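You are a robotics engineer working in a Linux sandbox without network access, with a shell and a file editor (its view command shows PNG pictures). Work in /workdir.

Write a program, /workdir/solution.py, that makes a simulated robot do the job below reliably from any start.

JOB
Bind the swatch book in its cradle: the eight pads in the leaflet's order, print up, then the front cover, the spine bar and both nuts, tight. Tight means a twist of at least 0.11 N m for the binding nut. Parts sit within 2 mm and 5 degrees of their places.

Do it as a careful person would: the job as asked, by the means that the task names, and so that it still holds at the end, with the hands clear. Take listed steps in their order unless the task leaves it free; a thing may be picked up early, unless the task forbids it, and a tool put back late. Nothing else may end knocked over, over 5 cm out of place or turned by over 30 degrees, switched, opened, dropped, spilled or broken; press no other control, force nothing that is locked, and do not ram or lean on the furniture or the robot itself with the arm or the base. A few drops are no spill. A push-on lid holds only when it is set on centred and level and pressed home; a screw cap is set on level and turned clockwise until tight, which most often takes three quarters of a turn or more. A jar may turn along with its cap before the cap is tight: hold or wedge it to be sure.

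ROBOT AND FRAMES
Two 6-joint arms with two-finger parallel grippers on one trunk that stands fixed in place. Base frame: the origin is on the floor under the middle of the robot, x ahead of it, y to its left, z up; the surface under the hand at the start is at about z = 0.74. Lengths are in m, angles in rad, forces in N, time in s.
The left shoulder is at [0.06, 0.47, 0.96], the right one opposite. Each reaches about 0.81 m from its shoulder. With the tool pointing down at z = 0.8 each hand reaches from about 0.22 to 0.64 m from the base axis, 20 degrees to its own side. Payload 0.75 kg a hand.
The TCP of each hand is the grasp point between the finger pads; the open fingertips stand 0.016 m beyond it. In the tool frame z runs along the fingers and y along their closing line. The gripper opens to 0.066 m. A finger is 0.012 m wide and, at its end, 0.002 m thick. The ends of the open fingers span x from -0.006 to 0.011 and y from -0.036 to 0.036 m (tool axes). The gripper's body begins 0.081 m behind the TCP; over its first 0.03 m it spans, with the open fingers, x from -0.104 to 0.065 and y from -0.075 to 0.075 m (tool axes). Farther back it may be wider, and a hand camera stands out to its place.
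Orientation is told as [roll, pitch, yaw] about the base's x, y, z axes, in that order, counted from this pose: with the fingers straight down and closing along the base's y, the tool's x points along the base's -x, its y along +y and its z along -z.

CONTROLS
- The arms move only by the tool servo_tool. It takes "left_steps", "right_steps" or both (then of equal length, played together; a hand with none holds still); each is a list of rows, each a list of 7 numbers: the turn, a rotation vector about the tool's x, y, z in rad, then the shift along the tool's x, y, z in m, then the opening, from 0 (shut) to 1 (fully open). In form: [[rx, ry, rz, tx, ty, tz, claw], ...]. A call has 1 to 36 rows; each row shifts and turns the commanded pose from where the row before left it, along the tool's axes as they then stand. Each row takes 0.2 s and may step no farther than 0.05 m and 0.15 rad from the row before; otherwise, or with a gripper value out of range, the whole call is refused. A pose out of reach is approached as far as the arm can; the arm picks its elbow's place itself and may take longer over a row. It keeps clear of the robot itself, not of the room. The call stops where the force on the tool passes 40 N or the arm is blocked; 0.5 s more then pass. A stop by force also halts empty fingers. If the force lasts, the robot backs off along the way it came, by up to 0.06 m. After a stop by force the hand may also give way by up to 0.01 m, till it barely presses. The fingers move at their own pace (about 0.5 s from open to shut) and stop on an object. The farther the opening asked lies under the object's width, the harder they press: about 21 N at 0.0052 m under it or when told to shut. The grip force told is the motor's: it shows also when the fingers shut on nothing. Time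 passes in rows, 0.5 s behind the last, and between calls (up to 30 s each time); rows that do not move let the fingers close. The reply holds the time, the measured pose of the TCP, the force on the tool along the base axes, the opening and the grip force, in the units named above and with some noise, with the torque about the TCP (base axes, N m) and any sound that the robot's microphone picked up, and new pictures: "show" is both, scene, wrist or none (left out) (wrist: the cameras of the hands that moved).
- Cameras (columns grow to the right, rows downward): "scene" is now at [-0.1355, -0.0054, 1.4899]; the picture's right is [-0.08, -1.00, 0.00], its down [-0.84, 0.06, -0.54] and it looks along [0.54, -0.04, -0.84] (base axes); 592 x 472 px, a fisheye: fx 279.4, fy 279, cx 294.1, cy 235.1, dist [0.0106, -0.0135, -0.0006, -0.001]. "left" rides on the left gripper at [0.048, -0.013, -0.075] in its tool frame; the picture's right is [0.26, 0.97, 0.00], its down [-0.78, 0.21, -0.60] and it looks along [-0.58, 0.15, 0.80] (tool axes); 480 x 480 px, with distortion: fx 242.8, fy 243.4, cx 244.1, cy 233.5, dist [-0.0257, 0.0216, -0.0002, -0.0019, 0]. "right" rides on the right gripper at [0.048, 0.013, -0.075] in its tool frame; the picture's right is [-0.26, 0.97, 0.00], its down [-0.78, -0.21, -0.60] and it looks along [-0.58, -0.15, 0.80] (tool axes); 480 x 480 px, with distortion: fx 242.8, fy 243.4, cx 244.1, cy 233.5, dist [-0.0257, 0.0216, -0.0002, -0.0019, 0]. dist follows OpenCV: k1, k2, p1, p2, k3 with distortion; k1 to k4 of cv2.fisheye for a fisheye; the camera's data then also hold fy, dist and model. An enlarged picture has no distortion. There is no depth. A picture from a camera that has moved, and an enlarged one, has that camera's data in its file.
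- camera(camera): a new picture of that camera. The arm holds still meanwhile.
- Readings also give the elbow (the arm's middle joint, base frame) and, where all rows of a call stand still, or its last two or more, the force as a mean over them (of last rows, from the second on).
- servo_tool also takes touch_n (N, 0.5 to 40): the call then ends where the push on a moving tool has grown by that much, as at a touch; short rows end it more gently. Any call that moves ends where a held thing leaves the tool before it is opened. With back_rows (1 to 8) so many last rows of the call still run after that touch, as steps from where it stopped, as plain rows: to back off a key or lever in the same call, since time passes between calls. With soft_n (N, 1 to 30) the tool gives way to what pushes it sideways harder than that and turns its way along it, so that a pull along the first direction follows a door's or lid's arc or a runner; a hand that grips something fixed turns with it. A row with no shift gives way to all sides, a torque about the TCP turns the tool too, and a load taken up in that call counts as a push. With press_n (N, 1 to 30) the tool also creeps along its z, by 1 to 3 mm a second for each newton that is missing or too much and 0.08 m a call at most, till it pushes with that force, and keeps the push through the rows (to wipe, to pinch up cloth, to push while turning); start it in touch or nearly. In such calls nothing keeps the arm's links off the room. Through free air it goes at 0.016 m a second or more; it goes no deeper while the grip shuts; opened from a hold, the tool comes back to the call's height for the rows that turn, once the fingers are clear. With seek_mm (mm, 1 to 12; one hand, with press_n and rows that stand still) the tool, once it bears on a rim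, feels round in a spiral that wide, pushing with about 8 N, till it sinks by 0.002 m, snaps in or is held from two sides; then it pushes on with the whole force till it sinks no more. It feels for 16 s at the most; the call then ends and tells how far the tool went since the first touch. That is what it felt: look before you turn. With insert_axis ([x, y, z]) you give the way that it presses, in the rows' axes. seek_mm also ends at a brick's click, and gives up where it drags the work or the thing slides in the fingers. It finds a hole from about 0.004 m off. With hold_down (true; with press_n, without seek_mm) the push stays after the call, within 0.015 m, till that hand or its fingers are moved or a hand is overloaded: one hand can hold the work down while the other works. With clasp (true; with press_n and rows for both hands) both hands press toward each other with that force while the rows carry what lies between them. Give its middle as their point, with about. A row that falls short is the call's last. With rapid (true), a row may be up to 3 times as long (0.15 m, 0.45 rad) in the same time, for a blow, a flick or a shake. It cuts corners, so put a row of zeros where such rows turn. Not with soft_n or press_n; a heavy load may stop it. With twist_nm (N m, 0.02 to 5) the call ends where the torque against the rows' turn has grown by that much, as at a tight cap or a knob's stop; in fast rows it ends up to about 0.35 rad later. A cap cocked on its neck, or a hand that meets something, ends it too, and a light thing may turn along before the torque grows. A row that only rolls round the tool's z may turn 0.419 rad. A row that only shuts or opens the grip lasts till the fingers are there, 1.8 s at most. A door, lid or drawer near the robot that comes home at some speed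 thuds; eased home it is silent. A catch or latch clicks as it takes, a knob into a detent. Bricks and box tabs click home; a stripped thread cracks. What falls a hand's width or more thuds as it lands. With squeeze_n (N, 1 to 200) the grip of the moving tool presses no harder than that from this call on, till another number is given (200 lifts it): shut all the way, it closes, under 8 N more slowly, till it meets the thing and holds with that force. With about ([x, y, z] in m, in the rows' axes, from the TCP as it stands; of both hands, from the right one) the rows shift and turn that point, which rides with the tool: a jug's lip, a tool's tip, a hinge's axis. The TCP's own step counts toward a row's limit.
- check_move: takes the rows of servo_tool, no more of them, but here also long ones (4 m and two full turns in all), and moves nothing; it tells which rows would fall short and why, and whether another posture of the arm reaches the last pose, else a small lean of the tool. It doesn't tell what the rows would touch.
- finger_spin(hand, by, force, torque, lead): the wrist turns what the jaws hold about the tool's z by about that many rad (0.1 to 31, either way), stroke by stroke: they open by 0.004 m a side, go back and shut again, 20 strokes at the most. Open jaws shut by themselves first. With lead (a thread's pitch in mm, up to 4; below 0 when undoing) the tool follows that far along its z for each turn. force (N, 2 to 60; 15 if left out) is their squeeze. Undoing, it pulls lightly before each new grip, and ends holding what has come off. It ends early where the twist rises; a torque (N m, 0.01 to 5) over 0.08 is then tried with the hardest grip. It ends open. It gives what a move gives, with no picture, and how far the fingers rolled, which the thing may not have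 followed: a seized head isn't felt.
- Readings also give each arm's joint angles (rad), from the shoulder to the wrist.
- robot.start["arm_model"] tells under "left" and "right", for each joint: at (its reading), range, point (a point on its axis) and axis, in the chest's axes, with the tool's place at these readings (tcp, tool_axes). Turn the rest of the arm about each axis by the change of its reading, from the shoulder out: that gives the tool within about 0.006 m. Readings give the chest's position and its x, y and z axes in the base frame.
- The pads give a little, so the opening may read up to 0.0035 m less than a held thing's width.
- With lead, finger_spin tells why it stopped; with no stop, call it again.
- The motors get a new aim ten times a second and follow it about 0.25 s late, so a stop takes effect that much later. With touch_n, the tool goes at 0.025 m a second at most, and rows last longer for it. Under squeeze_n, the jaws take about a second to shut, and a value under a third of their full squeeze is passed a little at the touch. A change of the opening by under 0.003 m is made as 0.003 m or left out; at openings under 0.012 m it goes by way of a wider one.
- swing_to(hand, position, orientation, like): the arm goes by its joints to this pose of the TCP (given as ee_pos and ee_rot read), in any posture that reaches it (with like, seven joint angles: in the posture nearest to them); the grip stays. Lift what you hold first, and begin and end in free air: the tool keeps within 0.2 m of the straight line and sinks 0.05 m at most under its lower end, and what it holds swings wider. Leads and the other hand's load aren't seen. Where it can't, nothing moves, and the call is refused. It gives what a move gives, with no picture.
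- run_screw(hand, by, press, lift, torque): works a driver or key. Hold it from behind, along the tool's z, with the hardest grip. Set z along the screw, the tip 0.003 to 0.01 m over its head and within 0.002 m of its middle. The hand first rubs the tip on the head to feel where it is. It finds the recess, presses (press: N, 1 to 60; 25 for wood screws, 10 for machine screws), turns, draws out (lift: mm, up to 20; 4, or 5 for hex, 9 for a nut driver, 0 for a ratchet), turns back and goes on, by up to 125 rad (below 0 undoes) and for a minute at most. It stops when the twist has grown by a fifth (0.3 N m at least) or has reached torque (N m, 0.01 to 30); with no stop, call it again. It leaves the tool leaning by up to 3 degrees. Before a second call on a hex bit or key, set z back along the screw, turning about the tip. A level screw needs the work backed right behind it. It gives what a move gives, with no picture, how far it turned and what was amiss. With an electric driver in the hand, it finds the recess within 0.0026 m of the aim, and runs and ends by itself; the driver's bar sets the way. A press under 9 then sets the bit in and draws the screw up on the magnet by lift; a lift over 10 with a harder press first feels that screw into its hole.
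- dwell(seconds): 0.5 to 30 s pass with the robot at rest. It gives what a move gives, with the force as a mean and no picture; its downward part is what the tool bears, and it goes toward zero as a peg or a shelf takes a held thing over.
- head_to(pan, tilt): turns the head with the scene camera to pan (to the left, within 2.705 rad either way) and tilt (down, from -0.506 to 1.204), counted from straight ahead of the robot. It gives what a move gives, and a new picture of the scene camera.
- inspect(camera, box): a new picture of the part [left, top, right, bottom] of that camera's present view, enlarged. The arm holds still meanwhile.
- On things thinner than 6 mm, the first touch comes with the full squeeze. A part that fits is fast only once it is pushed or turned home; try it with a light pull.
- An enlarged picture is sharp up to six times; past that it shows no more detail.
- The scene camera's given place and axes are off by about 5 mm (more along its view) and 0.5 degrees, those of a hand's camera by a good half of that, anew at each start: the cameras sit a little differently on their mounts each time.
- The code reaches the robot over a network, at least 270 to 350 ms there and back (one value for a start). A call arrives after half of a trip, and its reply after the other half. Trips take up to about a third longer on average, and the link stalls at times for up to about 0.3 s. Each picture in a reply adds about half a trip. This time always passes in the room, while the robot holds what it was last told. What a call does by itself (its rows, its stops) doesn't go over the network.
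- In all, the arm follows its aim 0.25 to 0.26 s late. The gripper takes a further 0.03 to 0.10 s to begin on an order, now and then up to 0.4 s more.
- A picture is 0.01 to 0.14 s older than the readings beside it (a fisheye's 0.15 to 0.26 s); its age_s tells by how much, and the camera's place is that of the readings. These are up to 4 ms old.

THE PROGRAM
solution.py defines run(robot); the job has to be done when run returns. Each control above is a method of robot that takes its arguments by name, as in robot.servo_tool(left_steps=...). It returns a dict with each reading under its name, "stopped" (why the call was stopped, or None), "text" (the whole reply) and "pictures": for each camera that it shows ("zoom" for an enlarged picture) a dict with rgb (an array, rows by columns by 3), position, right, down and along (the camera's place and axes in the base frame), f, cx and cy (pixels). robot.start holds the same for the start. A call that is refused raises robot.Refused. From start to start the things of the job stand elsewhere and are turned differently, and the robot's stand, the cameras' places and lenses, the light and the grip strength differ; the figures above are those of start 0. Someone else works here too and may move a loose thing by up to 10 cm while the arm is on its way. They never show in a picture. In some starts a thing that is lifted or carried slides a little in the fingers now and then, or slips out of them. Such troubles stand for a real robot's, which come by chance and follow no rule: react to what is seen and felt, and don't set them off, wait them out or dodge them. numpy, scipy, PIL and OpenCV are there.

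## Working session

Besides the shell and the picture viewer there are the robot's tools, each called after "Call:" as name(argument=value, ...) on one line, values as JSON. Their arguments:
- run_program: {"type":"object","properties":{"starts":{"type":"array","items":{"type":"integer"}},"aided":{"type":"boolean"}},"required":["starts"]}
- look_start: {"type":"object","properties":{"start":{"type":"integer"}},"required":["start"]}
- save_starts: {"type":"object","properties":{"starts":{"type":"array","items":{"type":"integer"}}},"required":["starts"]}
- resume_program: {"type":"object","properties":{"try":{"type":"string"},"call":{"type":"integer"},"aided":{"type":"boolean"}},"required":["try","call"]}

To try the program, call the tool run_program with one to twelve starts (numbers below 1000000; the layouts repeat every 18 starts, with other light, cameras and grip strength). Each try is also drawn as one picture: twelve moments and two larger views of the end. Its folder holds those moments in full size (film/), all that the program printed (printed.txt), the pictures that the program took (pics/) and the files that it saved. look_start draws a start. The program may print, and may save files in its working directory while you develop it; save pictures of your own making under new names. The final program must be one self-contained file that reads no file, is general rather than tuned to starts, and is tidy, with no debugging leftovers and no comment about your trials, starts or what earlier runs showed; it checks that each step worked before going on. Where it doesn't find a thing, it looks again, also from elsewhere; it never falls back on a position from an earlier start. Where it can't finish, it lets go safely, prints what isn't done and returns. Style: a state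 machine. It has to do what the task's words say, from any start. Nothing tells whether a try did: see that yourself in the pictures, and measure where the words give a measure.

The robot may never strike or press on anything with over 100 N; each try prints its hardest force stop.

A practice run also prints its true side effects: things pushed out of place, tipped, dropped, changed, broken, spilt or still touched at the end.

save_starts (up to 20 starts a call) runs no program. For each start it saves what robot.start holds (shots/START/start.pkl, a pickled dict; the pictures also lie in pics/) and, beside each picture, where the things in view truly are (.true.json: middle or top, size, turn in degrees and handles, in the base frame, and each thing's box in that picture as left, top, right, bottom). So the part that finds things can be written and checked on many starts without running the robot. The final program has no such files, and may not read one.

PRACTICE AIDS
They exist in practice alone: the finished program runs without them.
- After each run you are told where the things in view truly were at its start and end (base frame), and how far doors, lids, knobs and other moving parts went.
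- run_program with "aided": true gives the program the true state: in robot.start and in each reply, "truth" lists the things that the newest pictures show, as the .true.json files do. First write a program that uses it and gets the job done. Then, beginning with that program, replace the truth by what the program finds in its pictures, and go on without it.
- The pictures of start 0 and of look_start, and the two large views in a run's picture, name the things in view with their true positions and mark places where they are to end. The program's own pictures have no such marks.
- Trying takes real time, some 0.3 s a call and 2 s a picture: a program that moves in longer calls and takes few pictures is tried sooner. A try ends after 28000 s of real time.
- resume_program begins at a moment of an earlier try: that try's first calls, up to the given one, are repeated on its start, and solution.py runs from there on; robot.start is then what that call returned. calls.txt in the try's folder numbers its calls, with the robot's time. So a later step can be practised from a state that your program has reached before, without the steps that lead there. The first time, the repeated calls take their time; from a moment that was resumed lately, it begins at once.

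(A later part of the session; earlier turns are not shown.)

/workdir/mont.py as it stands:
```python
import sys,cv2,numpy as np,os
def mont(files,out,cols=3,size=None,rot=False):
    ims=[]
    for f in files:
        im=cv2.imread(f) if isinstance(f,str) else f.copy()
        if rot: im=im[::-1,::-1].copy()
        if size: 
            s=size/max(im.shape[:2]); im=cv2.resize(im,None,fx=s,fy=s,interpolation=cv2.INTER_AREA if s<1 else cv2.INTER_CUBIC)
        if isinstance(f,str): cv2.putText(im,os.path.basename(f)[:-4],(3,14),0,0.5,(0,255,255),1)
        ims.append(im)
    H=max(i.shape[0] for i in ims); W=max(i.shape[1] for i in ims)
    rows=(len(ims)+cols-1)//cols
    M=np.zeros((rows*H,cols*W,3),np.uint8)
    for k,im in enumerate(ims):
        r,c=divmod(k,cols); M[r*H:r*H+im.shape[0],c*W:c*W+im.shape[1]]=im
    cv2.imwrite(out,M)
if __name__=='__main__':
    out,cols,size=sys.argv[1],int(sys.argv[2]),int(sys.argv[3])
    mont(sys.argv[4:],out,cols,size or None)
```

```bash
cd /workdir; cat src/f_grasp.py; cat devhooks.py
```

```text
# ---------------------------------------------------------------- choosing grasps

TOE = shift(Fingers.TOE)
UNDERSIDE = np.array([[x, side * y, z] for side in (1, -1) for x, y, z in (
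    (-0.103, 0.021, -0.095), (-0.07, 0.021, -0.085), (-0.045, 0.02, -0.075), (-0.03, 0.075, -0.081))])
OPEN_FINGERS = np.array([[x, side * y, z] for side in (1, -1) for x, y, z in ((0.0, 0.02, 0.015), (-0.006, 0.024, 0.0), (0.01, 0.02, 0.015))])


class Ground:
    """How high things stand on the table: boxes given by the pose of their top face, their length and their width."""

    def __init__(self, level, boxes=()):
        self.level, self.boxes = level, [(inverse(levelled(M)), np.array([length, width]) / 2, M[2, 3]) for M, length, width in boxes]

    def under(self, points, near=0.0):
        height = np.full(len(points), self.level)
        for back, half, top in self.boxes:
            height = np.where((np.abs(apply(back, points)[:, :2]) < half + near).all(1), np.maximum(height, top), height)
        return height

    def clearance(self, points, near):
        return (points[:, 2] - self.under(points, near)).min()


def plate_grasp(shape, end, offset, lean, side, room):
    """The tool's pose in a plate's axes, gripping its long edges with the fingers pointing along end * x.

    offset is from the middle toward the hand, side tips the wrist toward -y, and room is what is free under the plate."""
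    R = leaning(0 if end > 0 else np.pi, lean, end * side)
    drop = (shape.width * np.cos(side) + shape.thickness * abs(np.sin(side))) * abs(np.sin(side))
    depth = min(max(0.0035, shape.thickness + 0.002 - drop / 2), shape.thickness + room - drop - 0.0005)
    if depth < min(0.003, 0.8 * shape.thickness):
        return None
    down = unit(R[2, 1] * R[:, 1] - EZ)
    toe = np.array([-end * offset, 0, -shape.thickness / 2]) + down * (depth - shape.thickness / 2 + drop / 2) / np.cos(side)
    return frame(R, toe) @ inverse(TOE)


def nut_grasp(lean, depth=0.01):
    """The tool's pose in a nut's axes; x is the way the fingers lean."""
    return frame(leaning(0, lean), -depth * EZ) @ inverse(TOE)


def strain(arm, tool, ground):
    """A cost for a tool pose: how near it is to the arm's limits, and its housing to the things on the table."""
    clear = ground.clearance(apply(tool, UNDERSIDE), 0.012)
    if clear < 0.001:
        return np.inf
    q = arm.joints_for(tool, 0.001)
    margin = arm.margin(q)
    if margin < 0.012:
        return np.inf
    straight = max(0.0, 0.9 - q[2] + arm.chain.crook) / 0.15
    return (max(0.0, 0.09 - margin) / 0.025) ** 2 + straight ** 2 + (max(0.0, 0.02 - clear) / 0.01) ** 2


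def best_grasp(arm, shape, poses, room, nearest=0.0):
    """The cost and the grasp that suit an arm best for a plate at all of these poses, no nearer to its middle than given."""
    sides = (0, 3, 6, 10, 14, 18) if shape.width < 0.03 else (0, 3, 6, 8)
    options = sorted(((side * np.sqrt(shape.width) / 0.9) ** 2 + ((offset - 0.03) / 0.022) ** 2 + ((lean - 30) / 12) ** 2, offset, lean, side)
                     for offset in shape.grips if offset >= nearest for lean in (24, 30, 35, 39, 43, 47, 52) for side in sides)
    end = np.sign(arm.inward * poses[0][1, 0])
    toward = np.sign(poses[0][:3, 1] @ (poses[0][:3, 3] - arm.chain.shoulder))
    best, ground = (np.inf, None), Ground(RAIL_Z + PAD.thickness)
    for cost, offset, lean, side in options:
        if cost >= best[0]:
            break
        grasp = plate_grasp(shape, end, offset, np.radians(lean), np.radians(toward * side), room)
        for M in poses if grasp is not None else ():
            if cost < best[0]:
                cost += strain(arm, M @ grasp, ground)
        if grasp is not None and cost < best[0]:
            best = cost, grasp
            chosen = offset, lean, side  #DEV
    note("  grasp", arm.hand, len(poses), best[0], chosen if best[1] is not None else None)  #DEV
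    return best


def best_azimuth(arm, point, lean, ground):
    """The cost and the nut's axes that suit an arm best for a nut whose top is at a point."""
    options = []
    for degrees in range(-30, 121, 5):
        M = flat(*point, arm.inward * np.radians(degrees))
        tool = M @ nut_grasp(lean)
        crowded = sum(ground.clearance(apply(tool, OPEN_FINGERS), near) < 0 for near in (0.0, 0.004, 0.008))
        options.append((strain(arm, tool, ground) + 3 * crowded + ((degrees - 70) / 60) ** 2, M))
    return min(options, key=lambda o: o[0])


def best_stroke(arm, point, ground):
    """The cost, the lean, and the first and last azimuth of the best clockwise swing with the fingertips at a point."""
    azimuths = np.sort(arm.inward * np.radians(np.arange(-10, 111, 2.0)))[::-1]
    best = np.inf, None, None
    for lean in np.radians([25, 33, 40, 46, 50, 54]):
        tools = [flat(*point, a) @ nut_grasp(lean, 0.0) for a in azimuths]
        costs = np.array([strain(arm, tool, ground) for tool in tools])
        rolls = np.array([arm.joints_for(tool, 0.001)[5] for tool in tools])
        for count in (24, 20, 16, 13, 11, 9, 7):
            for k in range(len(azimuths) - count):
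                part = slice(k, k + count + 1)
                cost = costs[part].max() + 40 * (24 / count - 1) / 3 + ((lean - 0.58) / 0.2) ** 2
                if cost < best[0] and np.ptp(rolls[part]) < 2:
                    best = cost, lean, azimuths[[k, k + count]]
    return best


class Winder:
    """Turns a nut on its post by swinging the leaning hand to and fro about it. End 0 is where a stroke begins."""

    OPEN = 0.52

    def __init__(self, arm, point, lean, azimuths):
        self.arm, self.grasp, self.azimuths = arm, nut_grasp(lean, 0.0), azimuths
        self.spots, self.leads = np.array([point, point]), np.zeros((2, 3))
        self.twists = []

    def pose(self, share, offset):
        weights = np.array([1 - share, share])
        return flat(*(weights @ self.spots + offset), weights @ self.azimuths) @ self.grasp

    def swing(self, end, lift):
        """Swings to one end with the fingertips lifted by so much; gives the shift by which they miss their place."""
        arm = self.arm
        shares = np.linspace(1 - end, end, 2 + int(np.ptp(self.azimuths) / 0.115))[1:]
        if arm.follow([arm.joints_for(self.pose(share, self.leads[end] + lift * EZ)) for share in shares], 0.04, free=False, squeeze_n=200):
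            raise Trouble(f"the {arm.hand} arm met something")
        return self.spots[end] + lift * EZ - (arm.tool @ TOE)[:3, 3]

    def practise(self, end, lift=0.0, gain=0.7):
        """Swings with open fingers and makes up for the miss in later swings; True if they stand well."""
        self.arm.claw = self.OPEN
        miss = self.swing(end, lift)
        if end == 1:
            self.twists.append(self.twist())
        self.leads[end] = np.clip(self.leads[end] + gain * np.clip(miss, -0.005, 0.005), -0.012, 0.012)
        note("  practise", end, lift, miss * 1e3, self.leads[end] * 1e3, self.twist())  #DEV
        return np.hypot(*miss[:2]) < 0.002 and abs(miss[2]) < 0.0015

    def twist(self):
        """The torque against a clockwise turn about the post, with what the joints' friction adds."""
        arm = self.arm
        return (arm.moment + np.cross(arm.tool[:3, 3] - self.spots[1], arm.force))[2]

    def stroke(self):
        """Grips and turns; gives by how much the twist lay over that of the earlier swings."""
        self.arm.claw = 0.0
        miss = self.swing(1, -0.001)
        note("  stroke", len(self.twists), miss * 1e3, self.arm.force, self.arm.moment, self.twist(), self.arm.width)  #DEV
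        if abs(self.arm.width - NUT.width) > 0.005:
            raise Trouble("the nut isn't in the fingers")
        self.twists.append(self.twist())
        return self.twists[-1] - np.median(self.twists[:max(4, len(self.twists) - 5)][-20:])


import pickle, os, time as _time
np.set_printoptions(precision=2, suppress=True, linewidth=200)
_log = [None, 0, 0, 0, _time.time()]
def note(*a):
    if _log[0] is None: _log[0] = open('log.txt', 'w')
    print('%4d' % _log[1], *[('%.4g' % x if isinstance(x, (float, np.floating)) else x) for x in a], file=_log[0], flush=True)
def keep(tag, rgb):
    os.makedirs('dev', exist_ok=True); _log[2] += 1
    cv2.imwrite('dev/%04d_%03d_%s.jpg' % (_log[1], _log[2] % 1000, tag), np.clip(rgb, 0, 255).astype(np.uint8)[..., ::-1], [cv2.IMWRITE_JPEG_QUALITY, 93])
def snap(tag, view, *items):
    im = cv2.resize(view.rgb, None, fx=2, fy=2, interpolation=cv2.INTER_CUBIC)
    for shape, W in items:
        M = inverse(view.pose) @ W; P, _, _, k = shape.edges(inverse(M)[:3, 3]); X = apply(M, P)
        for p, kk, z in zip(view.pixels(X), k, X[:, 2]):
            if z > 0.02 and np.abs(p).max() < 2000: cv2.circle(im, tuple(int(v) for v in np.round(((p + .5) * 2 - .5) * 8)), 7, [(0, 255, 0), (0, 128, 255), (255, 0, 0), (255, 0, 255), (0, 255, 255)][kk], -1, cv2.LINE_AA, 3)
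    keep(tag, im)
class Spy:
    def __init__(s, robot): s.__dict__['r'] = robot
    def __getattr__(s, n):
        a = getattr(s.r, n)
        if n in ('start', 'Refused'): return a
        def f(**k):
            _log[1] += 1
            r = a(**k); s.__dict__['last'] = r; _log[3] = r.get('time', _log[3])
            if r.get('stopped'): note('STOPPED', n, r['stopped'])
            if 'truth' in r: s.__dict__['truth'] = r['truth']
            for line in r.get('text', '').splitlines():
                if 'sound' in line.lower() or 'hear' in line.lower(): note('SOUND', line)
            return r
        return f
import io
class _P(pickle.Pickler):
    def persistent_id(s, o):
        if isinstance(o, Spy): return 'robot'
        if isinstance(o, type) and o.__module__ == Arm.__module__: return 'g:' + o.__name__
        for n in ('PAD', 'COVER', 'BAR', 'BACK', 'NUT'):
            if o is globals()[n]: return 'g:' + n
def _plain(o):
    if isinstance(o, Spy): return ('#robot',)
    for n in ('PAD', 'COVER', 'BAR', 'BACK', 'NUT'):
        if o is globals()[n]: return ('#global', n)
    if isinstance(o, tuple): return ('#tuple', [_plain(v) for v in o])
    if isinstance(o, dict): return {k: _plain(v) for k, v in o.items()}
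    if isinstance(o, list): return [_plain(v) for v in o]
    if type(o).__name__ in ('Arm', 'Chain', 'Head', 'View', 'Plan'): return ('#obj', type(o).__name__, id(o), {k: _plain(v) for k, v in vars(o).items() if k not in ('image', 'views') or type(o).__name__ == 'Plan'})
    if callable(o): return ('#state', o.__name__)
    return o
def _back(o, robot, memo, binder):
    if isinstance(o, dict): return {k: _back(v, robot, memo, binder) for k, v in o.items()}
    if isinstance(o, list): return [_back(v, robot, memo, binder) for v in o]
    if isinstance(o, tuple) and o and isinstance(o[0], str):
        if o[0] == '#robot': return robot
        if o[0] == '#tuple': return tuple(_back(o[1], robot, memo, binder))
        if o[0] == '#global': return globals()[o[1]]
        if o[0] == '#state': return getattr(binder, o[1])
        if o[0] == '#obj':
            if o[2] not in memo:
                c = globals()[o[1]]; memo[o[2]] = c.__new__(c); memo[o[2]].__dict__.update(_back(o[3], robot, memo, binder))
            return memo[o[2]]
    return o
def checkpoint(b, state):
    if state.__name__ != 'choose': note('==', state.__name__, b.todo[:1], 't=%.0f' % _log[3], 'real=%.0f' % (_time.time() - _log[4]))
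    os.makedirs('dev', exist_ok=True); d = _plain(vars(b))
    if state.__name__ != 'calibrate': d['head'][3]['plan'] = None
    if state.__name__ == 'choose' and b.todo: return
    if isinstance(d['head'][3].get('whole'), tuple): d['head'][3]['whole'][3]['rgb'] = np.zeros(b.head.whole.rgb.shape, bool)[..., :1]
    import gzip; pickle.dump((d, state.__name__), gzip.open('dev/%04d.ckpt' % _log[1], 'wb'))
def resumed(robot, run, call):
    import gzip; d, state = pickle.load(gzip.open('/workdir/runs/%s/dev/%04d.ckpt' % (run, call))); _log[1] = call
    b = Binder.__new__(Binder); b.__dict__.update(_back(d, robot, {}, b)); return b, getattr(b, state)

def truth_note(b, winder):
    if 'truth' in b.robot.start and len(winder.twists) % 8 == 0:
        snap('turn', b.arm.look())
        note('   truth', [(x['name'][:5], x['centre'], x['yaw'], x.get('tilt')) for x in b.robot.truth if ('nut' in x['name'] or 'bar' in x['name'] or 'back' in x['name']) and x['centre'][2] > .78])
def trouble_picture(b):
    if b.head.whole is not None:
        keep('trouble', b.head.zoom([0.48, 0, 0.76], 130).rgb)
SKIP = [False]
def truth_all(b):
    if 'truth' not in b.robot.start: return
    seen = b.robot.__dict__.setdefault('first', {})
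    for x in b.robot.__dict__.get('truth', []):
        key = (x['name'], tuple(np.round(x['centre'], 2)))
        if key not in seen:
            seen[key] = 1; note('   truth', x['name'], x['centre'], x.get('yaw'), x.get('tilt'))
_tp = trouble_picture
def trouble_picture(b):
    _tp(b); truth_all(b)
SHORT = [False]
def shorten(b):
    for n in [t for t in b.todo if t in PAD_COLOURS]:
        b.todo.remove(n); b.rails.append(b.parts.pop(n) @ shift(0, 0, 0.0)); b.rails[-1][3, 3] = 1
        if abs(b.rails[-1][1, 3]) < 0.22 and b.rails[-1][0, 3] < 0.45: b.rails.pop()
def record(arm):
    with open('rec.txt', 'a') as f: print(arm.hand[0] == 'l' and 1 or 0, *arm.q, *arm.aim, *(arm.chain.jacobian(arm.q).T @ np.r_[arm.force, arm.moment]), file=f)
def trial_offset(b):
    r = np.random.default_rng(int(abs(b.robot.start['left_joint angles'][0] * 1e3 + b.parts['back'][0, 3] * 1e6)) + len(b.todo))
    return r.choice([0.0009, 0.0012, 0.0015]) * rot(r.uniform(0, 6.28) * EZ)[:, 0]
def shorten(b):
    for n in [t for t in b.todo if t in PAD_COLOURS + ['bar']]:
        b.todo.remove(n); M = b.parts.pop(n)
        if n != 'bar' and (abs(M[1, 3]) > 0.22 or M[0, 3] > 0.45): b.rails.append(M)
DBG = None
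ROLLM = [0.02]
```

```bash
cd /workdir; grep -n -B14 -A8 "met something" runs/042_start40/log.txt | cut -c1-200; echo ======; grep -n -B12 -A6 "met something" runs/042_start47/log.txt | cut -c1-200; tail -30 runs/042_start40/printed.txt
```

```text
73-  84 == choose_nut ['first nut'] t=207 real=235
74-  84 nut plan 1.234 right True [42. 70. 50.]
75-  84 == pick ['first nut'] t=207 real=237
76-  86 above right [ 2.12  1.71  0.05  0.09 -0.12 -0.  ] 1  [254.25 254.5  251.5 ]
77-  87   hover [-0.34  1.2   0.54 -6.48  9.53 -0.12]
78-  88 down right [-0.26 -0.28  0.02 -0.01 -0.03 -0.  ] 1  None
79-  89   sink [ 402.08 -412.29  744.31] 0
80-  90   sink [ 403.23 -412.5   742.44] 0
81-  90 at grasp [ 1.21  0.71  0.44 -3.64 10.21 -4.07]
82-  91 width 0.0179
83-  93 held right [ 0.35 -1.29  0.01  0.14 -0.97 -0.  ] 1  None
84-  93 == set_nut ['first nut'] t=230 real=250
85-  94 STOPPED servo_tool stopped in row 8 (right hand): the held thing left the tool; the commanded pose is now the measured one
86-  94 SOUND heard: thud
87:  94 TROUBLE the right arm met something
88-  95 == recover ['first nut'] t=234 real=254
89-  98 == survey ['first nut'] t=239 real=256
90- 102 survey [] {'back': [0.566, -0.064, 0.767]} [array([ 546.72, -415.43,  751.81])]
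91- 102 == choose_nut ['first nut'] t=242 real=265
92- 102 nut plan 1.232 right True [42. 70. 50.]
93- 102 == pick ['first nut'] t=242 real=265
94- 104 above right [ 1.49  1.89  0.01  0.03 -0.03 -0.  ] 1  [254.34 254.51 234.76]
95- 105   hover [-1.82 -1.52  1.01  6.95 -5.46 -0.93]
======
42-  51 == pick ['cover'] t=163 real=165
43-  53 above right [ 0.87  0.74  0.43 -3.26  0.24  2.87] 0.9544  [123.73 116.11 109.73]
44-  54   hover [ 0.71 -0.19  0.05  2.77 10.06 -0.37]
45-  55 down right [-0.26 -0.24  0.29 -2.28 -0.33 -0.32] 0.9821  None
46-  56   sink [ 417.76 -124.58  758.1 ] 0
47-  57   sink [ 418.01 -124.08  757.71] 1.069
48-  58   sink [ 418.05 -124.02  756.31] 0.869
49-  58 at grasp [  0.16  -0.53  -0.25 -11.82   3.52  -7.65]
50-  59 width 0.051
51-  61 held right [-1.68 -0.4   2.39 16.49 12.73  4.87] 1  None
52-  61 == thread ['cover'] t=181 real=178
53-  62 STOPPED servo_tool stopped in row 6 (right hand): the held thing left the tool; the commanded pose is now the measured one
54:  62 TROUBLE the right arm met something
55-  63    truth cover rest [0.475, -0.075, 0.749] -111 0
56-  63    truth back cover [0.618, -0.06, 0.791] -90 0
57-  63 == recover ['cover'] t=185 real=181
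58-  66 == survey ['cover'] t=190 real=184
59-  70 survey [] {'cover': [0.439, -0.066, 0.762], 'back': [0.624, -0.062, 0.766]} []
60-  70 == choose_plate ['cover'] t=195 real=194
In set_nut: the right arm met something
In survey: not found: nut
In survey: not found: nut
In survey: not found: nut
In survey: not found: nut
In survey: not found: nut
In survey: not found: nut
Not done: second nut
```

```bash
cd /workdir; grep -n -E "survey|truth|TROUBLE|STOPPED|SOUND|nut plan" runs/042_start40/log.txt | cut -c1-220; ls runs/042_start40 runs/042_start40/dev | head -80
```

```text
1:   0 == survey ['pads'] t=0 real=0
2:   7 survey [] {'purple': [0.545, -0.304, 0.763], 'blue': [0.477, 0.131, 0.763], 'green': [0.646, 0.123, 0.763], 'yellow': [0.376, -0.305, 0.763], 'orange': [0.393, 0.135, 0.764], 'red': [0.629, -0.303, 0.764], 'pink':
3:   7    truth purple swatch pad [0.547, -0.301, 0.76] -90 0
4:   7    truth blue swatch pad [0.48, 0.133, 0.76] -93 0
5:   7    truth green swatch pad [0.648, 0.124, 0.76] -93 0
6:   7    truth yellow swatch pad [0.379, -0.302, 0.76] -90 0
7:   7    truth orange swatch pad [0.397, 0.137, 0.76] -93 0
8:   7    truth red swatch pad [0.631, -0.3, 0.76] -90 0
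9:   7    truth pink swatch pad [0.564, 0.129, 0.76] -93 0
10:   7    truth white swatch pad [0.463, -0.301, 0.76] -90 0
11:   7    truth front cover [0.362, -0.114, 0.759] -80 0
12:   7    truth spine bar [0.446, -0.099, 0.759] -80 0
13:   7    truth binding nut [0.405, -0.412, 0.746] 97 0
14:   7    truth binding nut [0.548, -0.412, 0.746] 74 0
15:   7    truth pad rest [0.505, -0.301, 0.749] -90 0
16:   7    truth yellow t-shirt [0.558, 0.608, 0.753] None None
17:   7    truth cover rest [0.401, -0.107, 0.749] -80 0
18:   7    truth pad rest [0.522, 0.131, 0.749] -93 0
70:  80 == survey ['first nut'] t=201 real=225
71:  84 survey [] {'back': [0.566, -0.064, 0.767]} [array([ 402.77, -415.71,  751.79]), array([ 546.71, -415.55,  751.8 ])]
72:  84    truth front cover [0.568, -0.06, 0.766] -90 0
74:  84 nut plan 1.234 right True [42. 70. 50.]
85:  94 STOPPED servo_tool stopped in row 8 (right hand): the held thing left the tool; the commanded pose is now the measured one
86:  94 SOUND heard: thud
87:  94 TROUBLE the right arm met something
89:  98 == survey ['first nut'] t=239 real=256
90: 102 survey [] {'back': [0.566, -0.064, 0.767]} [array([ 546.72, -415.43,  751.81])]
92: 102 nut plan 1.232 right True [42. 70. 50.]
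132: 146 == survey ['second nut'] t=337 real=331
133: 150 survey ['nut'] {'back': [0.566, -0.063, 0.766]} []
134: 154 survey ['nut'] {'back': [0.566, -0.063, 0.766]} []
135: 158 survey ['nut'] {'back': [0.566, -0.063, 0.766]} []
136: 159 TROUBLE not found: nut
138: 160 == survey ['second nut'] t=367 real=366
139: 163 survey ['nut'] {'back': [0.566, -0.063, 0.766]} []
140: 167 survey ['nut'] {'back': [0.566, -0.063, 0.766]} []
141: 171 survey ['nut'] {'back': [0.566, -0.063, 0.766]} []
142: 172 TROUBLE not found: nut
144: 173 == survey ['second nut'] t=392 real=399
145: 176 survey ['nut'] {'back': [0.566, -0.063, 0.766]} []
146: 180 survey ['nut'] {'back': [0.566, -0.063, 0.766]} []
147: 184 survey ['nut'] {'back': [0.566, -0.063, 0.766]} []
148: 185 TROUBLE not found: nut
150: 186 == survey ['second nut'] t=417 real=438
151: 189 survey ['nut'] {'back': [0.566, -0.063, 0.766]} []
152: 193 survey ['nut'] {'back': [0.566, -0.063, 0.766]} []
153: 197 survey ['nut'] {'back': [0.566, -0.063, 0.766]} []
154: 198 TROUBLE not found: nut
156: 199 == survey ['second nut'] t=443 real=472
157: 202 survey ['nut'] {'back': [0.566, -0.063, 0.766]} []
158: 206 survey ['nut'] {'back': [0.566, -0.063, 0.766]} []
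159: 210 survey ['nut'] {'back': [0.566, -0.063, 0.766]} []
160: 211 TROUBLE not found: nut
162: 212 == survey ['second nut'] t=468 real=503
163: 215 survey ['nut'] {'back': [0.566, -0.063, 0.766]} []
164: 219 survey ['nut'] {'back': [0.566, -0.063, 0.766]} []
165: 223 survey ['nut'] {'back': [0.566, -0.063, 0.766]} []
166: 224 TROUBLE not found: nut
runs/042_start40:
calls.txt
dev
film
film.png
log.txt
pics
printed.txt
rec.txt
solution.py

runs/042_start40/dev:
0000.ckpt
0007.ckpt
0007_001_plan.jpg
0047.ckpt
0047_002_plan.jpg
0049.ckpt
0049_003_book.jpg
0051_004_above.jpg
0055_005_down.jpg
0061.ckpt
0061_006_held.jpg
0063_007_held.jpg
0066_008_hover.jpg
0069_009_held.jpg
0078.ckpt
0080.ckpt
0080_010_book.jpg
0084.ckpt
0084_011_plan.jpg
0086_012_above.jpg
0088_013_down.jpg
0093.ckpt
0093_014_held.jpg
0095.ckpt
0095_015_trouble.jpg
0098.ckpt
0102.ckpt
0102_016_plan.jpg
0104_017_above.jpg
0108_018_down.jpg
0114.ckpt
0114_019_held.jpg
0116_020_held.jpg
0125_021_touch.jpg
0128_022_held.jpg
0129_023_book.jpg
0143_024_sunk.jpg
0146.ckpt
0146_025_left.jpg
0150_026_plan.jpg
0154_027_plan.jpg
0158_028_plan.jpg
0160.ckpt
0160_029_trouble.jpg
0163_030_plan.jpg
0167_031_plan.jpg
0171_032_plan.jpg
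0173.ckpt
0173_033_trouble.jpg
0176_034_plan.jpg
0180_035_plan.jpg
0184_036_plan.jpg
0186.ckpt
0186_037_trouble.jpg
0189_038_plan.jpg
0193_039_plan.jpg
0197_040_plan.jpg
0199.ckpt
0199_041_trouble.jpg
0202_042_plan.jpg
0206_043_plan.jpg
0210_044_plan.jpg
0212.ckpt
0212_045_trouble.jpg
0215_046_plan.jpg
0219_047_plan.jpg
0223_048_plan.jpg
0225.ckpt
```

```bash
cd /workdir; cat src/e_find.py
```

```text
# ---------------------------------------------------------------- finding the parts from the head

TABLE_Z, REST_Z, RAIL_Z, BACK_Z, RAIL_PITCH = 0.74, 0.746, 0.758, 0.765, 0.084


class Plan:
    """The table as from straight above, put together from several views; rows run along x, columns along y."""

    def __init__(self, views, z, low, high, cell):
        self.low, self.cell, self.z = np.array(low), cell, z
        x, y = np.meshgrid(np.arange(low[0], high[0], cell), np.arange(low[1], high[1], cell), indexing="ij")
        points = np.stack([x, y, np.full_like(x, z)], -1)
        total, weight = np.zeros(x.shape + (3,), np.float32), np.zeros(x.shape, np.float32)
        for view in views:
            uv = view.project(points)
            w = np.minimum(uv, np.array(view.rgb.shape[1::-1]) - 1 - uv).min(-1).astype(np.float32) * view.shows(uv)
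            total += view.colours(uv) * w[..., None]
            weight += w
        self.known = weight > 0
        self.image = total / np.maximum(weight, 1e-6)[..., None]
        seen = self.image[self.known]
        plain = seen[np.ptp(np.log(seen + 10), axis=1) < 0.35]
        self.grey = np.median(plain[plain.sum(1) > np.percentile(plain.sum(1), 30)], axis=0)
        self.image[~self.known] = self.grey

    def point(self, row, column):
        return self.low + self.cell * np.array([row, column])

    def plates(self, shapes, count):
        """For each shape, the poses at which the picture has the most of its outline."""
        image = np.sqrt(self.image + 8)
        height, width = image.shape[:2]
        side = int(np.hypot(height, width))
        found = [[] for _ in shapes]
        for yaw in np.radians(np.arange(-180, 0, 3.0)):
            c, s = np.cos(yaw), np.sin(yaw)
            A = np.array([[s, c, 0], [c, -s, 0]])
            A[:, 2] = np.array([width, height]) / 2 - A[:, :2] @ [side / 2, side / 2]
            turned = cv2.warpAffine(image, A, (side, side), flags=cv2.INTER_LINEAR | cv2.WARP_INVERSE_MAP, borderMode=cv2.BORDER_REPLICATE)
            inside = cv2.warpAffine(self.known.astype(np.uint8), A, (side, side), flags=cv2.WARP_INVERSE_MAP)
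            along, across = cv2.Sobel(turned, -1, 1, 0, scale=0.125), cv2.Sobel(turned, -1, 0, 1, scale=0.125)
            for shape, best in zip(shapes, found):
                a, b = round(shape.length / 2 / self.cell), round(shape.width / 2 / self.cell)
                long = self.edge_strength(across, (a // 2, 1))
                short = self.edge_strength(along, (1, 3 * b // 2))
                score = sum(np.roll(long, (i * b, j * a // 4), (0, 1)) for i in (1, -1) for j in (3, 1, -1, -3)) / 12
                score = inside * (score + (np.roll(short, a, 1) + np.roll(short, -a, 1)) / 6)
                if shape is BAR:
                    face = cv2.blur(turned, (3 * a // 2, b)) / np.sqrt(self.grey + 8)
                    score *= (face.min(-1) > 0.92) & (np.ptp(face, axis=-1) < 0.15)
                for v, u in zip(*np.nonzero((score > 0.45) & (score == cv2.dilate(score, np.ones((15, 15)))))):
                    column, row = A @ [u, v, 1]
                    best.append((score[v, u], *self.point(row, column), yaw))
        return [self.distinct(best, count) for best in found]

    def tint(self, colour):
        return np.log((colour + 10) / (self.grey + 10))

    def spots(self, count):
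        """Small spots that are more like brass than nearly all that lies around them."""
        tint = self.tint(self.image)
        brass = np.clip(np.minimum(tint[..., 0], tint[..., 1] + 0.05) - tint[..., 2], 0, 1.2).astype(np.float32)
        brass = cv2.GaussianBlur(brass, (0, 0), 0.003 / self.cell)
        around = np.sort([np.roll(brass, np.round(way[:2] / self.cell).astype(int), (0, 1)) for way in ring(0, 0.018, 16)[0]], axis=0)
        score = cv2.GaussianBlur(brass - around[-3], (0, 0), 1.0) * (brass > 0.4)
        peaks = np.nonzero((score > 0.1) & (score == cv2.dilate(score, np.ones((9, 9)))))
        return self.distinct([(score[r, c], *self.point(r, c), 0.0) for r, c in zip(*peaks)], count)

    def locate(self, view, spread):
        """The camera pose near the view's own at which its colours agree best with the plan's, and how well."""
        def marks(image):
            log = np.log(image + 15)
            return log - 0.7 * log.mean(-1, keepdims=True)

        rows, columns = np.nonzero(self.known[::4, ::4])
        points = np.column_stack([self.low + 4 * self.cell * np.column_stack([rows, columns]), np.full(len(rows), self.z)])
        near = view.shows(view.project(points), -40) & (unit(points - view.pose[:3, 3]) @ view.pose[:3, 2] > 0.6)
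        if near.sum() < 100:
            return view.pose, 0.0
        keep = np.flatnonzero(near)[::1 + near.sum() // 1200]
        points = points[keep]
        expected = marks(cv2.GaussianBlur(self.image, (0, 0), 1.5))[4 * rows[keep], 4 * columns[keep]]
        seen = marks(cv2.GaussianBlur(view.image, (0, 0), 3))
        random = np.random.default_rng(0)
        mean, scatter = np.zeros(6), np.diag(np.square(spread))
        for count in [500] + 11 * [120]:
            trials = random.multivariate_normal(mean, scatter, count)
            uv = view.pixels(np.array([apply(inverse(view.pose @ small(x)), points) for x in trials]))
            w = view.shows(uv)[..., None].astype(np.float32)
            a, b = cv2.remap(seen, uv.astype(np.float32), None, cv2.INTER_NEAREST), expected[None]
            a, b = [w * (m - (w * m).sum(1, keepdims=True) / (w.sum(1, keepdims=True) + 1)) for m in (a, b)]
            score = (a * b).sum((1, 2)) / np.sqrt((a * a).sum((1, 2)) * (b * b).sum((1, 2)) + 1e-6)
            best = trials[np.argsort(0.004 * np.square(trials / spread).sum(1) - score)[:16]]
            scatter = 0.3 * scatter + 0.7 * np.cov(best.T) + 0.2 * np.outer(best.mean(0) - mean, best.mean(0) - mean)
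            mean = best.mean(0)
        return view.pose @ small(mean), score.max()

    @staticmethod
    def edge_strength(gradient, window):
        g = cv2.blur(gradient, window)
        g = cv2.dilate(cv2.transform(g * g, np.ones((1, 3))), np.ones((3, 1) if window[1] == 1 else (1, 3)))
        return g / (g + 0.35 ** 2)

    @staticmethod
    def distinct(found, count):
        kept = []
        for _, x, y, yaw in sorted(found, reverse=True):
            if len(kept) < count and all(np.hypot(x - k[0], y - k[1]) > 0.012 for k in kept):
                kept.append((x, y, yaw))
        return kept


COLOURS = {"purple": (0.0, -0.64, 0.05), "blue": (-0.75, -0.14, 0.37), "green": (-0.69, -0.02, -0.52),
           "yellow": (0.5, 0.45, -0.6), "orange": (0.45, 0.03, -0.7), "red": (0.4, -0.78, -0.62),
           "pink": (0.45, 0.12, 0.33), "white": (0.53, 0.56, 0.58), "black": (-0.65, -0.6, -0.52),
           "steel": (0.23, 0.26, 0.3), "brass": (-0.1, -0.25, -1.0)}
PAD_COLOURS = list(COLOURS)[:8]


def colour_gap(tint, name):
    """How unlike a named colour a tint is; tints are logarithms of a colour over the table's."""
    d = tint - COLOURS[name]
    return np.hypot(np.linalg.norm(d - d.mean()), 0.6 * d.mean())


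def sighted(views, shape, M, reach=7):
    """Fits a flat-lying part; gives its pose, a grade from 0 to 1, and its colour."""
    views = [v for v in views if v.shows(v.project(M[:3, 3]), 0)]
    if not views:
        return M, 0.0, np.zeros(3)
    M, fit = fit_part(views, shape, M, ON_TABLE * [0.004, 0.004, 1, 1, 1, 0.04], reach)
    k = int(np.argmax([s.share for s in fit.searches]))
    colour = face_colour(views[k], shape, inverse(views[k].pose) @ M)
    if colour is None:
        return M, 0.0, np.zeros(3)
    marks = fit.support(k, (POST,)) if shape is BACK else fit.support(k, (HOLE,))
    return levelled(M), min(fit.support(k, (RIM,)) + 0.1, marks + 0.35, 1.0), colour


def bored(view, M, colour):
    """Whether a nut's face shows one colour all round a darker bore."""
    uv = view.project(apply(M, np.vstack([np.zeros(3), NUT.face])))
    tints = np.log((view.colours(uv) + 20) / (colour + 20))
    return view.shows(uv).all() and tints[0, :2].mean() < -0.3 and np.abs(tints[1:]).max() < 0.3


def find_parts(plan, views, ground):
    """All parts that lie in view, as {name: [pose, ...]} with the likeliest first."""
    plates, bars = plan.plates([PAD, BAR], 18)
    seen = []
    for x, y, yaw in plates:
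        M, grade, colour = max((sighted(views, PAD, flat(x, y, RAIL_Z + PAD.thickness, yaw + turn)) for turn in (0, np.pi)),
                               key=lambda s: s[1])
        name = min(PAD_COLOURS + ["black"], key=lambda n: colour_gap(plan.tint(colour), n))
        if colour_gap(plan.tint(colour), name) > 0.45:
            continue
        if name != "black":
            seen.append((name, M, grade))
            continue
        back = max((sighted(views, BACK, flat(x + dx, y, BACK_Z, yaw)) for dx in (-0.004, 0.004)), key=lambda s: s[1])
        if back[1] > 0.7:
            seen.append(("back", *back[:2]))
        else:
            seen.append(("cover", *sighted(views, COVER, flat(*M[:2, 3], RAIL_Z + COVER.thickness, yaw_of(M)))[:2]))
    for x, y, yaw in bars[:8]:
        seen.append(("bar", *sighted(views, BAR, flat(x, y, RAIL_Z + BAR.thickness, yaw))[:2]))
    eye = views[0].pose[:3, 3]
    for x, y, _ in plan.spots(20):
        heights = np.arange(TABLE_Z + 0.09, TABLE_Z - 0.0005, -0.002)
        centres = eye + np.outer((eye[2] - heights - 0.007) / (eye[2] - plan.z), [x, y, plan.z] - eye)
        k = np.argmax(ground.under(centres) > heights - 0.001)
        M, grade, colour = sighted(views, NUT, flat(*centres[k, :2], heights[k] + NUT.thickness, 0), 5)
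        if grade and colour_gap(plan.tint(colour), "brass") < 0.7 and any(bored(view, M, colour) for view in views):
            seen.append(("nut", M, grade + 0.3))
    found = {}
    for name, M, grade in sorted(seen, key=lambda s: -s[2]):
        if grade > 0.7 and all(np.linalg.norm((M - N)[:2, 3]) > 0.015 for N in found.get(name, [])):
            found.setdefault(name, []).append(M)
    return found


def read_leaflet(view):
    """The pads' colours as panels 2 to 9 of the leaflet show them and the leaflet's corners in the picture, or None."""
    light = cv2.GaussianBlur(view.image.min(-1), (0, 0), 0.8)
    readings = []
    for level in np.percentile(light, 98) * np.arange(0.92, 0.6, -0.04):
        paper = cv2.morphologyEx((light > level).astype(np.uint8), cv2.MORPH_CLOSE, np.ones((5, 5)))
        paper = cv2.drawContours(paper, cv2.findContours(paper, cv2.RETR_EXTERNAL, cv2.CHAIN_APPROX_NONE)[0], -1, 1, -1)
        outlines = cv2.findContours(cv2.morphologyEx(paper, cv2.MORPH_OPEN, np.ones((31, 31))), cv2.RETR_EXTERNAL, cv2.CHAIN_APPROX_NONE)[0]
        if not outlines:
            continue
        outline = max(outlines, key=cv2.contourArea)[:, 0]
        corners = np.float32([outline[np.argmax(outline @ way)] for way in ((-1, -1), (1, -1), (1, 1), (-1, 1))])
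        if cv2.contourArea(corners) < 0.05 * light.size:
            continue
        sheet = cv2.warpPerspective(view.image, cv2.getPerspectiveTransform(corners, np.float32([[0, 0], [500, 0], [500, 400], [0, 400]])), (500, 400))
        white = np.percentile(sheet.reshape(-1, 3), 75, axis=0)
        tints = []
        for panel in range(1, 9):
            u, v = 58 + 96 * (panel % 5), 99 + 114 * (panel // 5)
            tints.append(np.log((np.median(sheet[v - 4:v + 5, u - 18:u + 19], axis=(0, 1)) + 10) / (white + 10)) + 0.5)
        gaps = np.array([[colour_gap(tint, name) for name in PAD_COLOURS] for tint in tints])
        panels, colours = linear_sum_assignment(gaps)
        readings.append((gaps[panels, colours].max(), [PAD_COLOURS[k] for k in colours], corners))
    best = min(readings, key=lambda r: r[0], default=None)
    return best[1:] if best and best[0] < 0.4 else None


class Head:
    """The scene camera. Its axes, levelled on the pads, are the table's axes for everything else."""

    AIMS = [(-0.1, 0.8), (0.1, 0.7), (-0.3, 0.9)]

    def __init__(self, robot):
        self.robot, self.error, self.turns, self.levelled = robot, np.eye(4), 0, False
        self.whole = self.leaflet = self.plan = None

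    def turn(self):
        """Takes the next of its aims."""
        pan, tilt = self.AIMS[self.turns % len(self.AIMS)]
        self.turns += 1
        self.whole = View(self.robot.head_to(pan=pan, tilt=tilt)["pictures"]["scene"])

    def zoom(self, point, half):
        size = np.array(self.whole.rgb.shape[1::-1])
        u, v = np.clip(self.whole.project(np.array(point, float)), half, size - half).astype(int).tolist()
        view = View(self.robot.inspect(camera="scene", box=[u - half, v - half, u + half, v + half])["pictures"]["zoom"])
        view.pose = self.whole.pose @ self.error @ inverse(self.whole.pose) @ view.pose
        if self.leaflet is not None:
            view.cover(self.leaflet @ view.pose[:3, :3], 3)
        return view

    def aside(self, seen, point):
        """How far a point lies from the line of sight to another."""
        eye = self.views[0].pose[:3, 3]
        return np.linalg.norm(np.cross(unit(seen - eye), point - eye))

    def read_order(self):
        view = self.zoom([0.8, 0.02, 0.87], 100)
        reading = read_leaflet(view)
        if reading:
            self.leaflet = view.rays(reading[1])
            return reading[0]
        return None

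    def survey(self, ground):
        self.views = [self.zoom([0.49, y, 0.76], 70) for y in (0.24, -0.07, -0.38)]
        return self.find(ground)

    def find(self, ground):
        self.plan = Plan(self.views, 0.762, (0.22, -0.6), (0.82, 0.5), 0.002)
        return find_parts(self.plan, self.views, ground)

    def level(self, names, found, ground):
        """Levels the camera on the named pads, and finds the parts anew."""
        for _ in range(2):
            self.tilt([found[name][0] for name in names if name in found])
            found = self.find(ground)
        self.levelled = True
        return found

    def tilt(self, pads):
        """Corrects the camera's height and tilt so that pads on their rails come out at their true size."""
        eye = self.views[0].pose[:3, 3].copy()
        H, g = np.diag(1 / np.square([0.008, 0.01, 0.01])), np.zeros(3)
        for M in pads:
            N, _ = fit_part([v for v in self.views if v.shows(v.project(M[:3, 3]), 30)], PAD, M, np.array([0.03] * 3 + [0.01, 0.01, 0.04]), 4)
            lever = np.array([1, N[1, 3] - eye[1], eye[0] - N[0, 3]]) / 0.001
            H += np.outer(lever, lever)
            g += lever * (M[2, 3] - N[2, 3]) / 0.001
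        x = np.linalg.solve(H, g)
        change = shift(eye) @ small([0, 0, x[0], x[1], x[2], 0]) @ shift(-eye)
        self.error = inverse(self.whole.pose) @ change @ self.whole.pose @ self.error
        self.leaflet = self.leaflet @ change[:3, :3].T
        for view in self.views:
            view.pose = change @ view.pose
```

```bash
cd /workdir; python3 mont.py tmp/m.png 2 700 runs/042_start40/dev/0095_015_trouble.jpg runs/042_start40/dev/0160_029_trouble.jpg runs/042_start40/dev/0150_026_plan.jpg runs/042_start40/dev/0093_014_held.jpg
```

```text
(no output)
```

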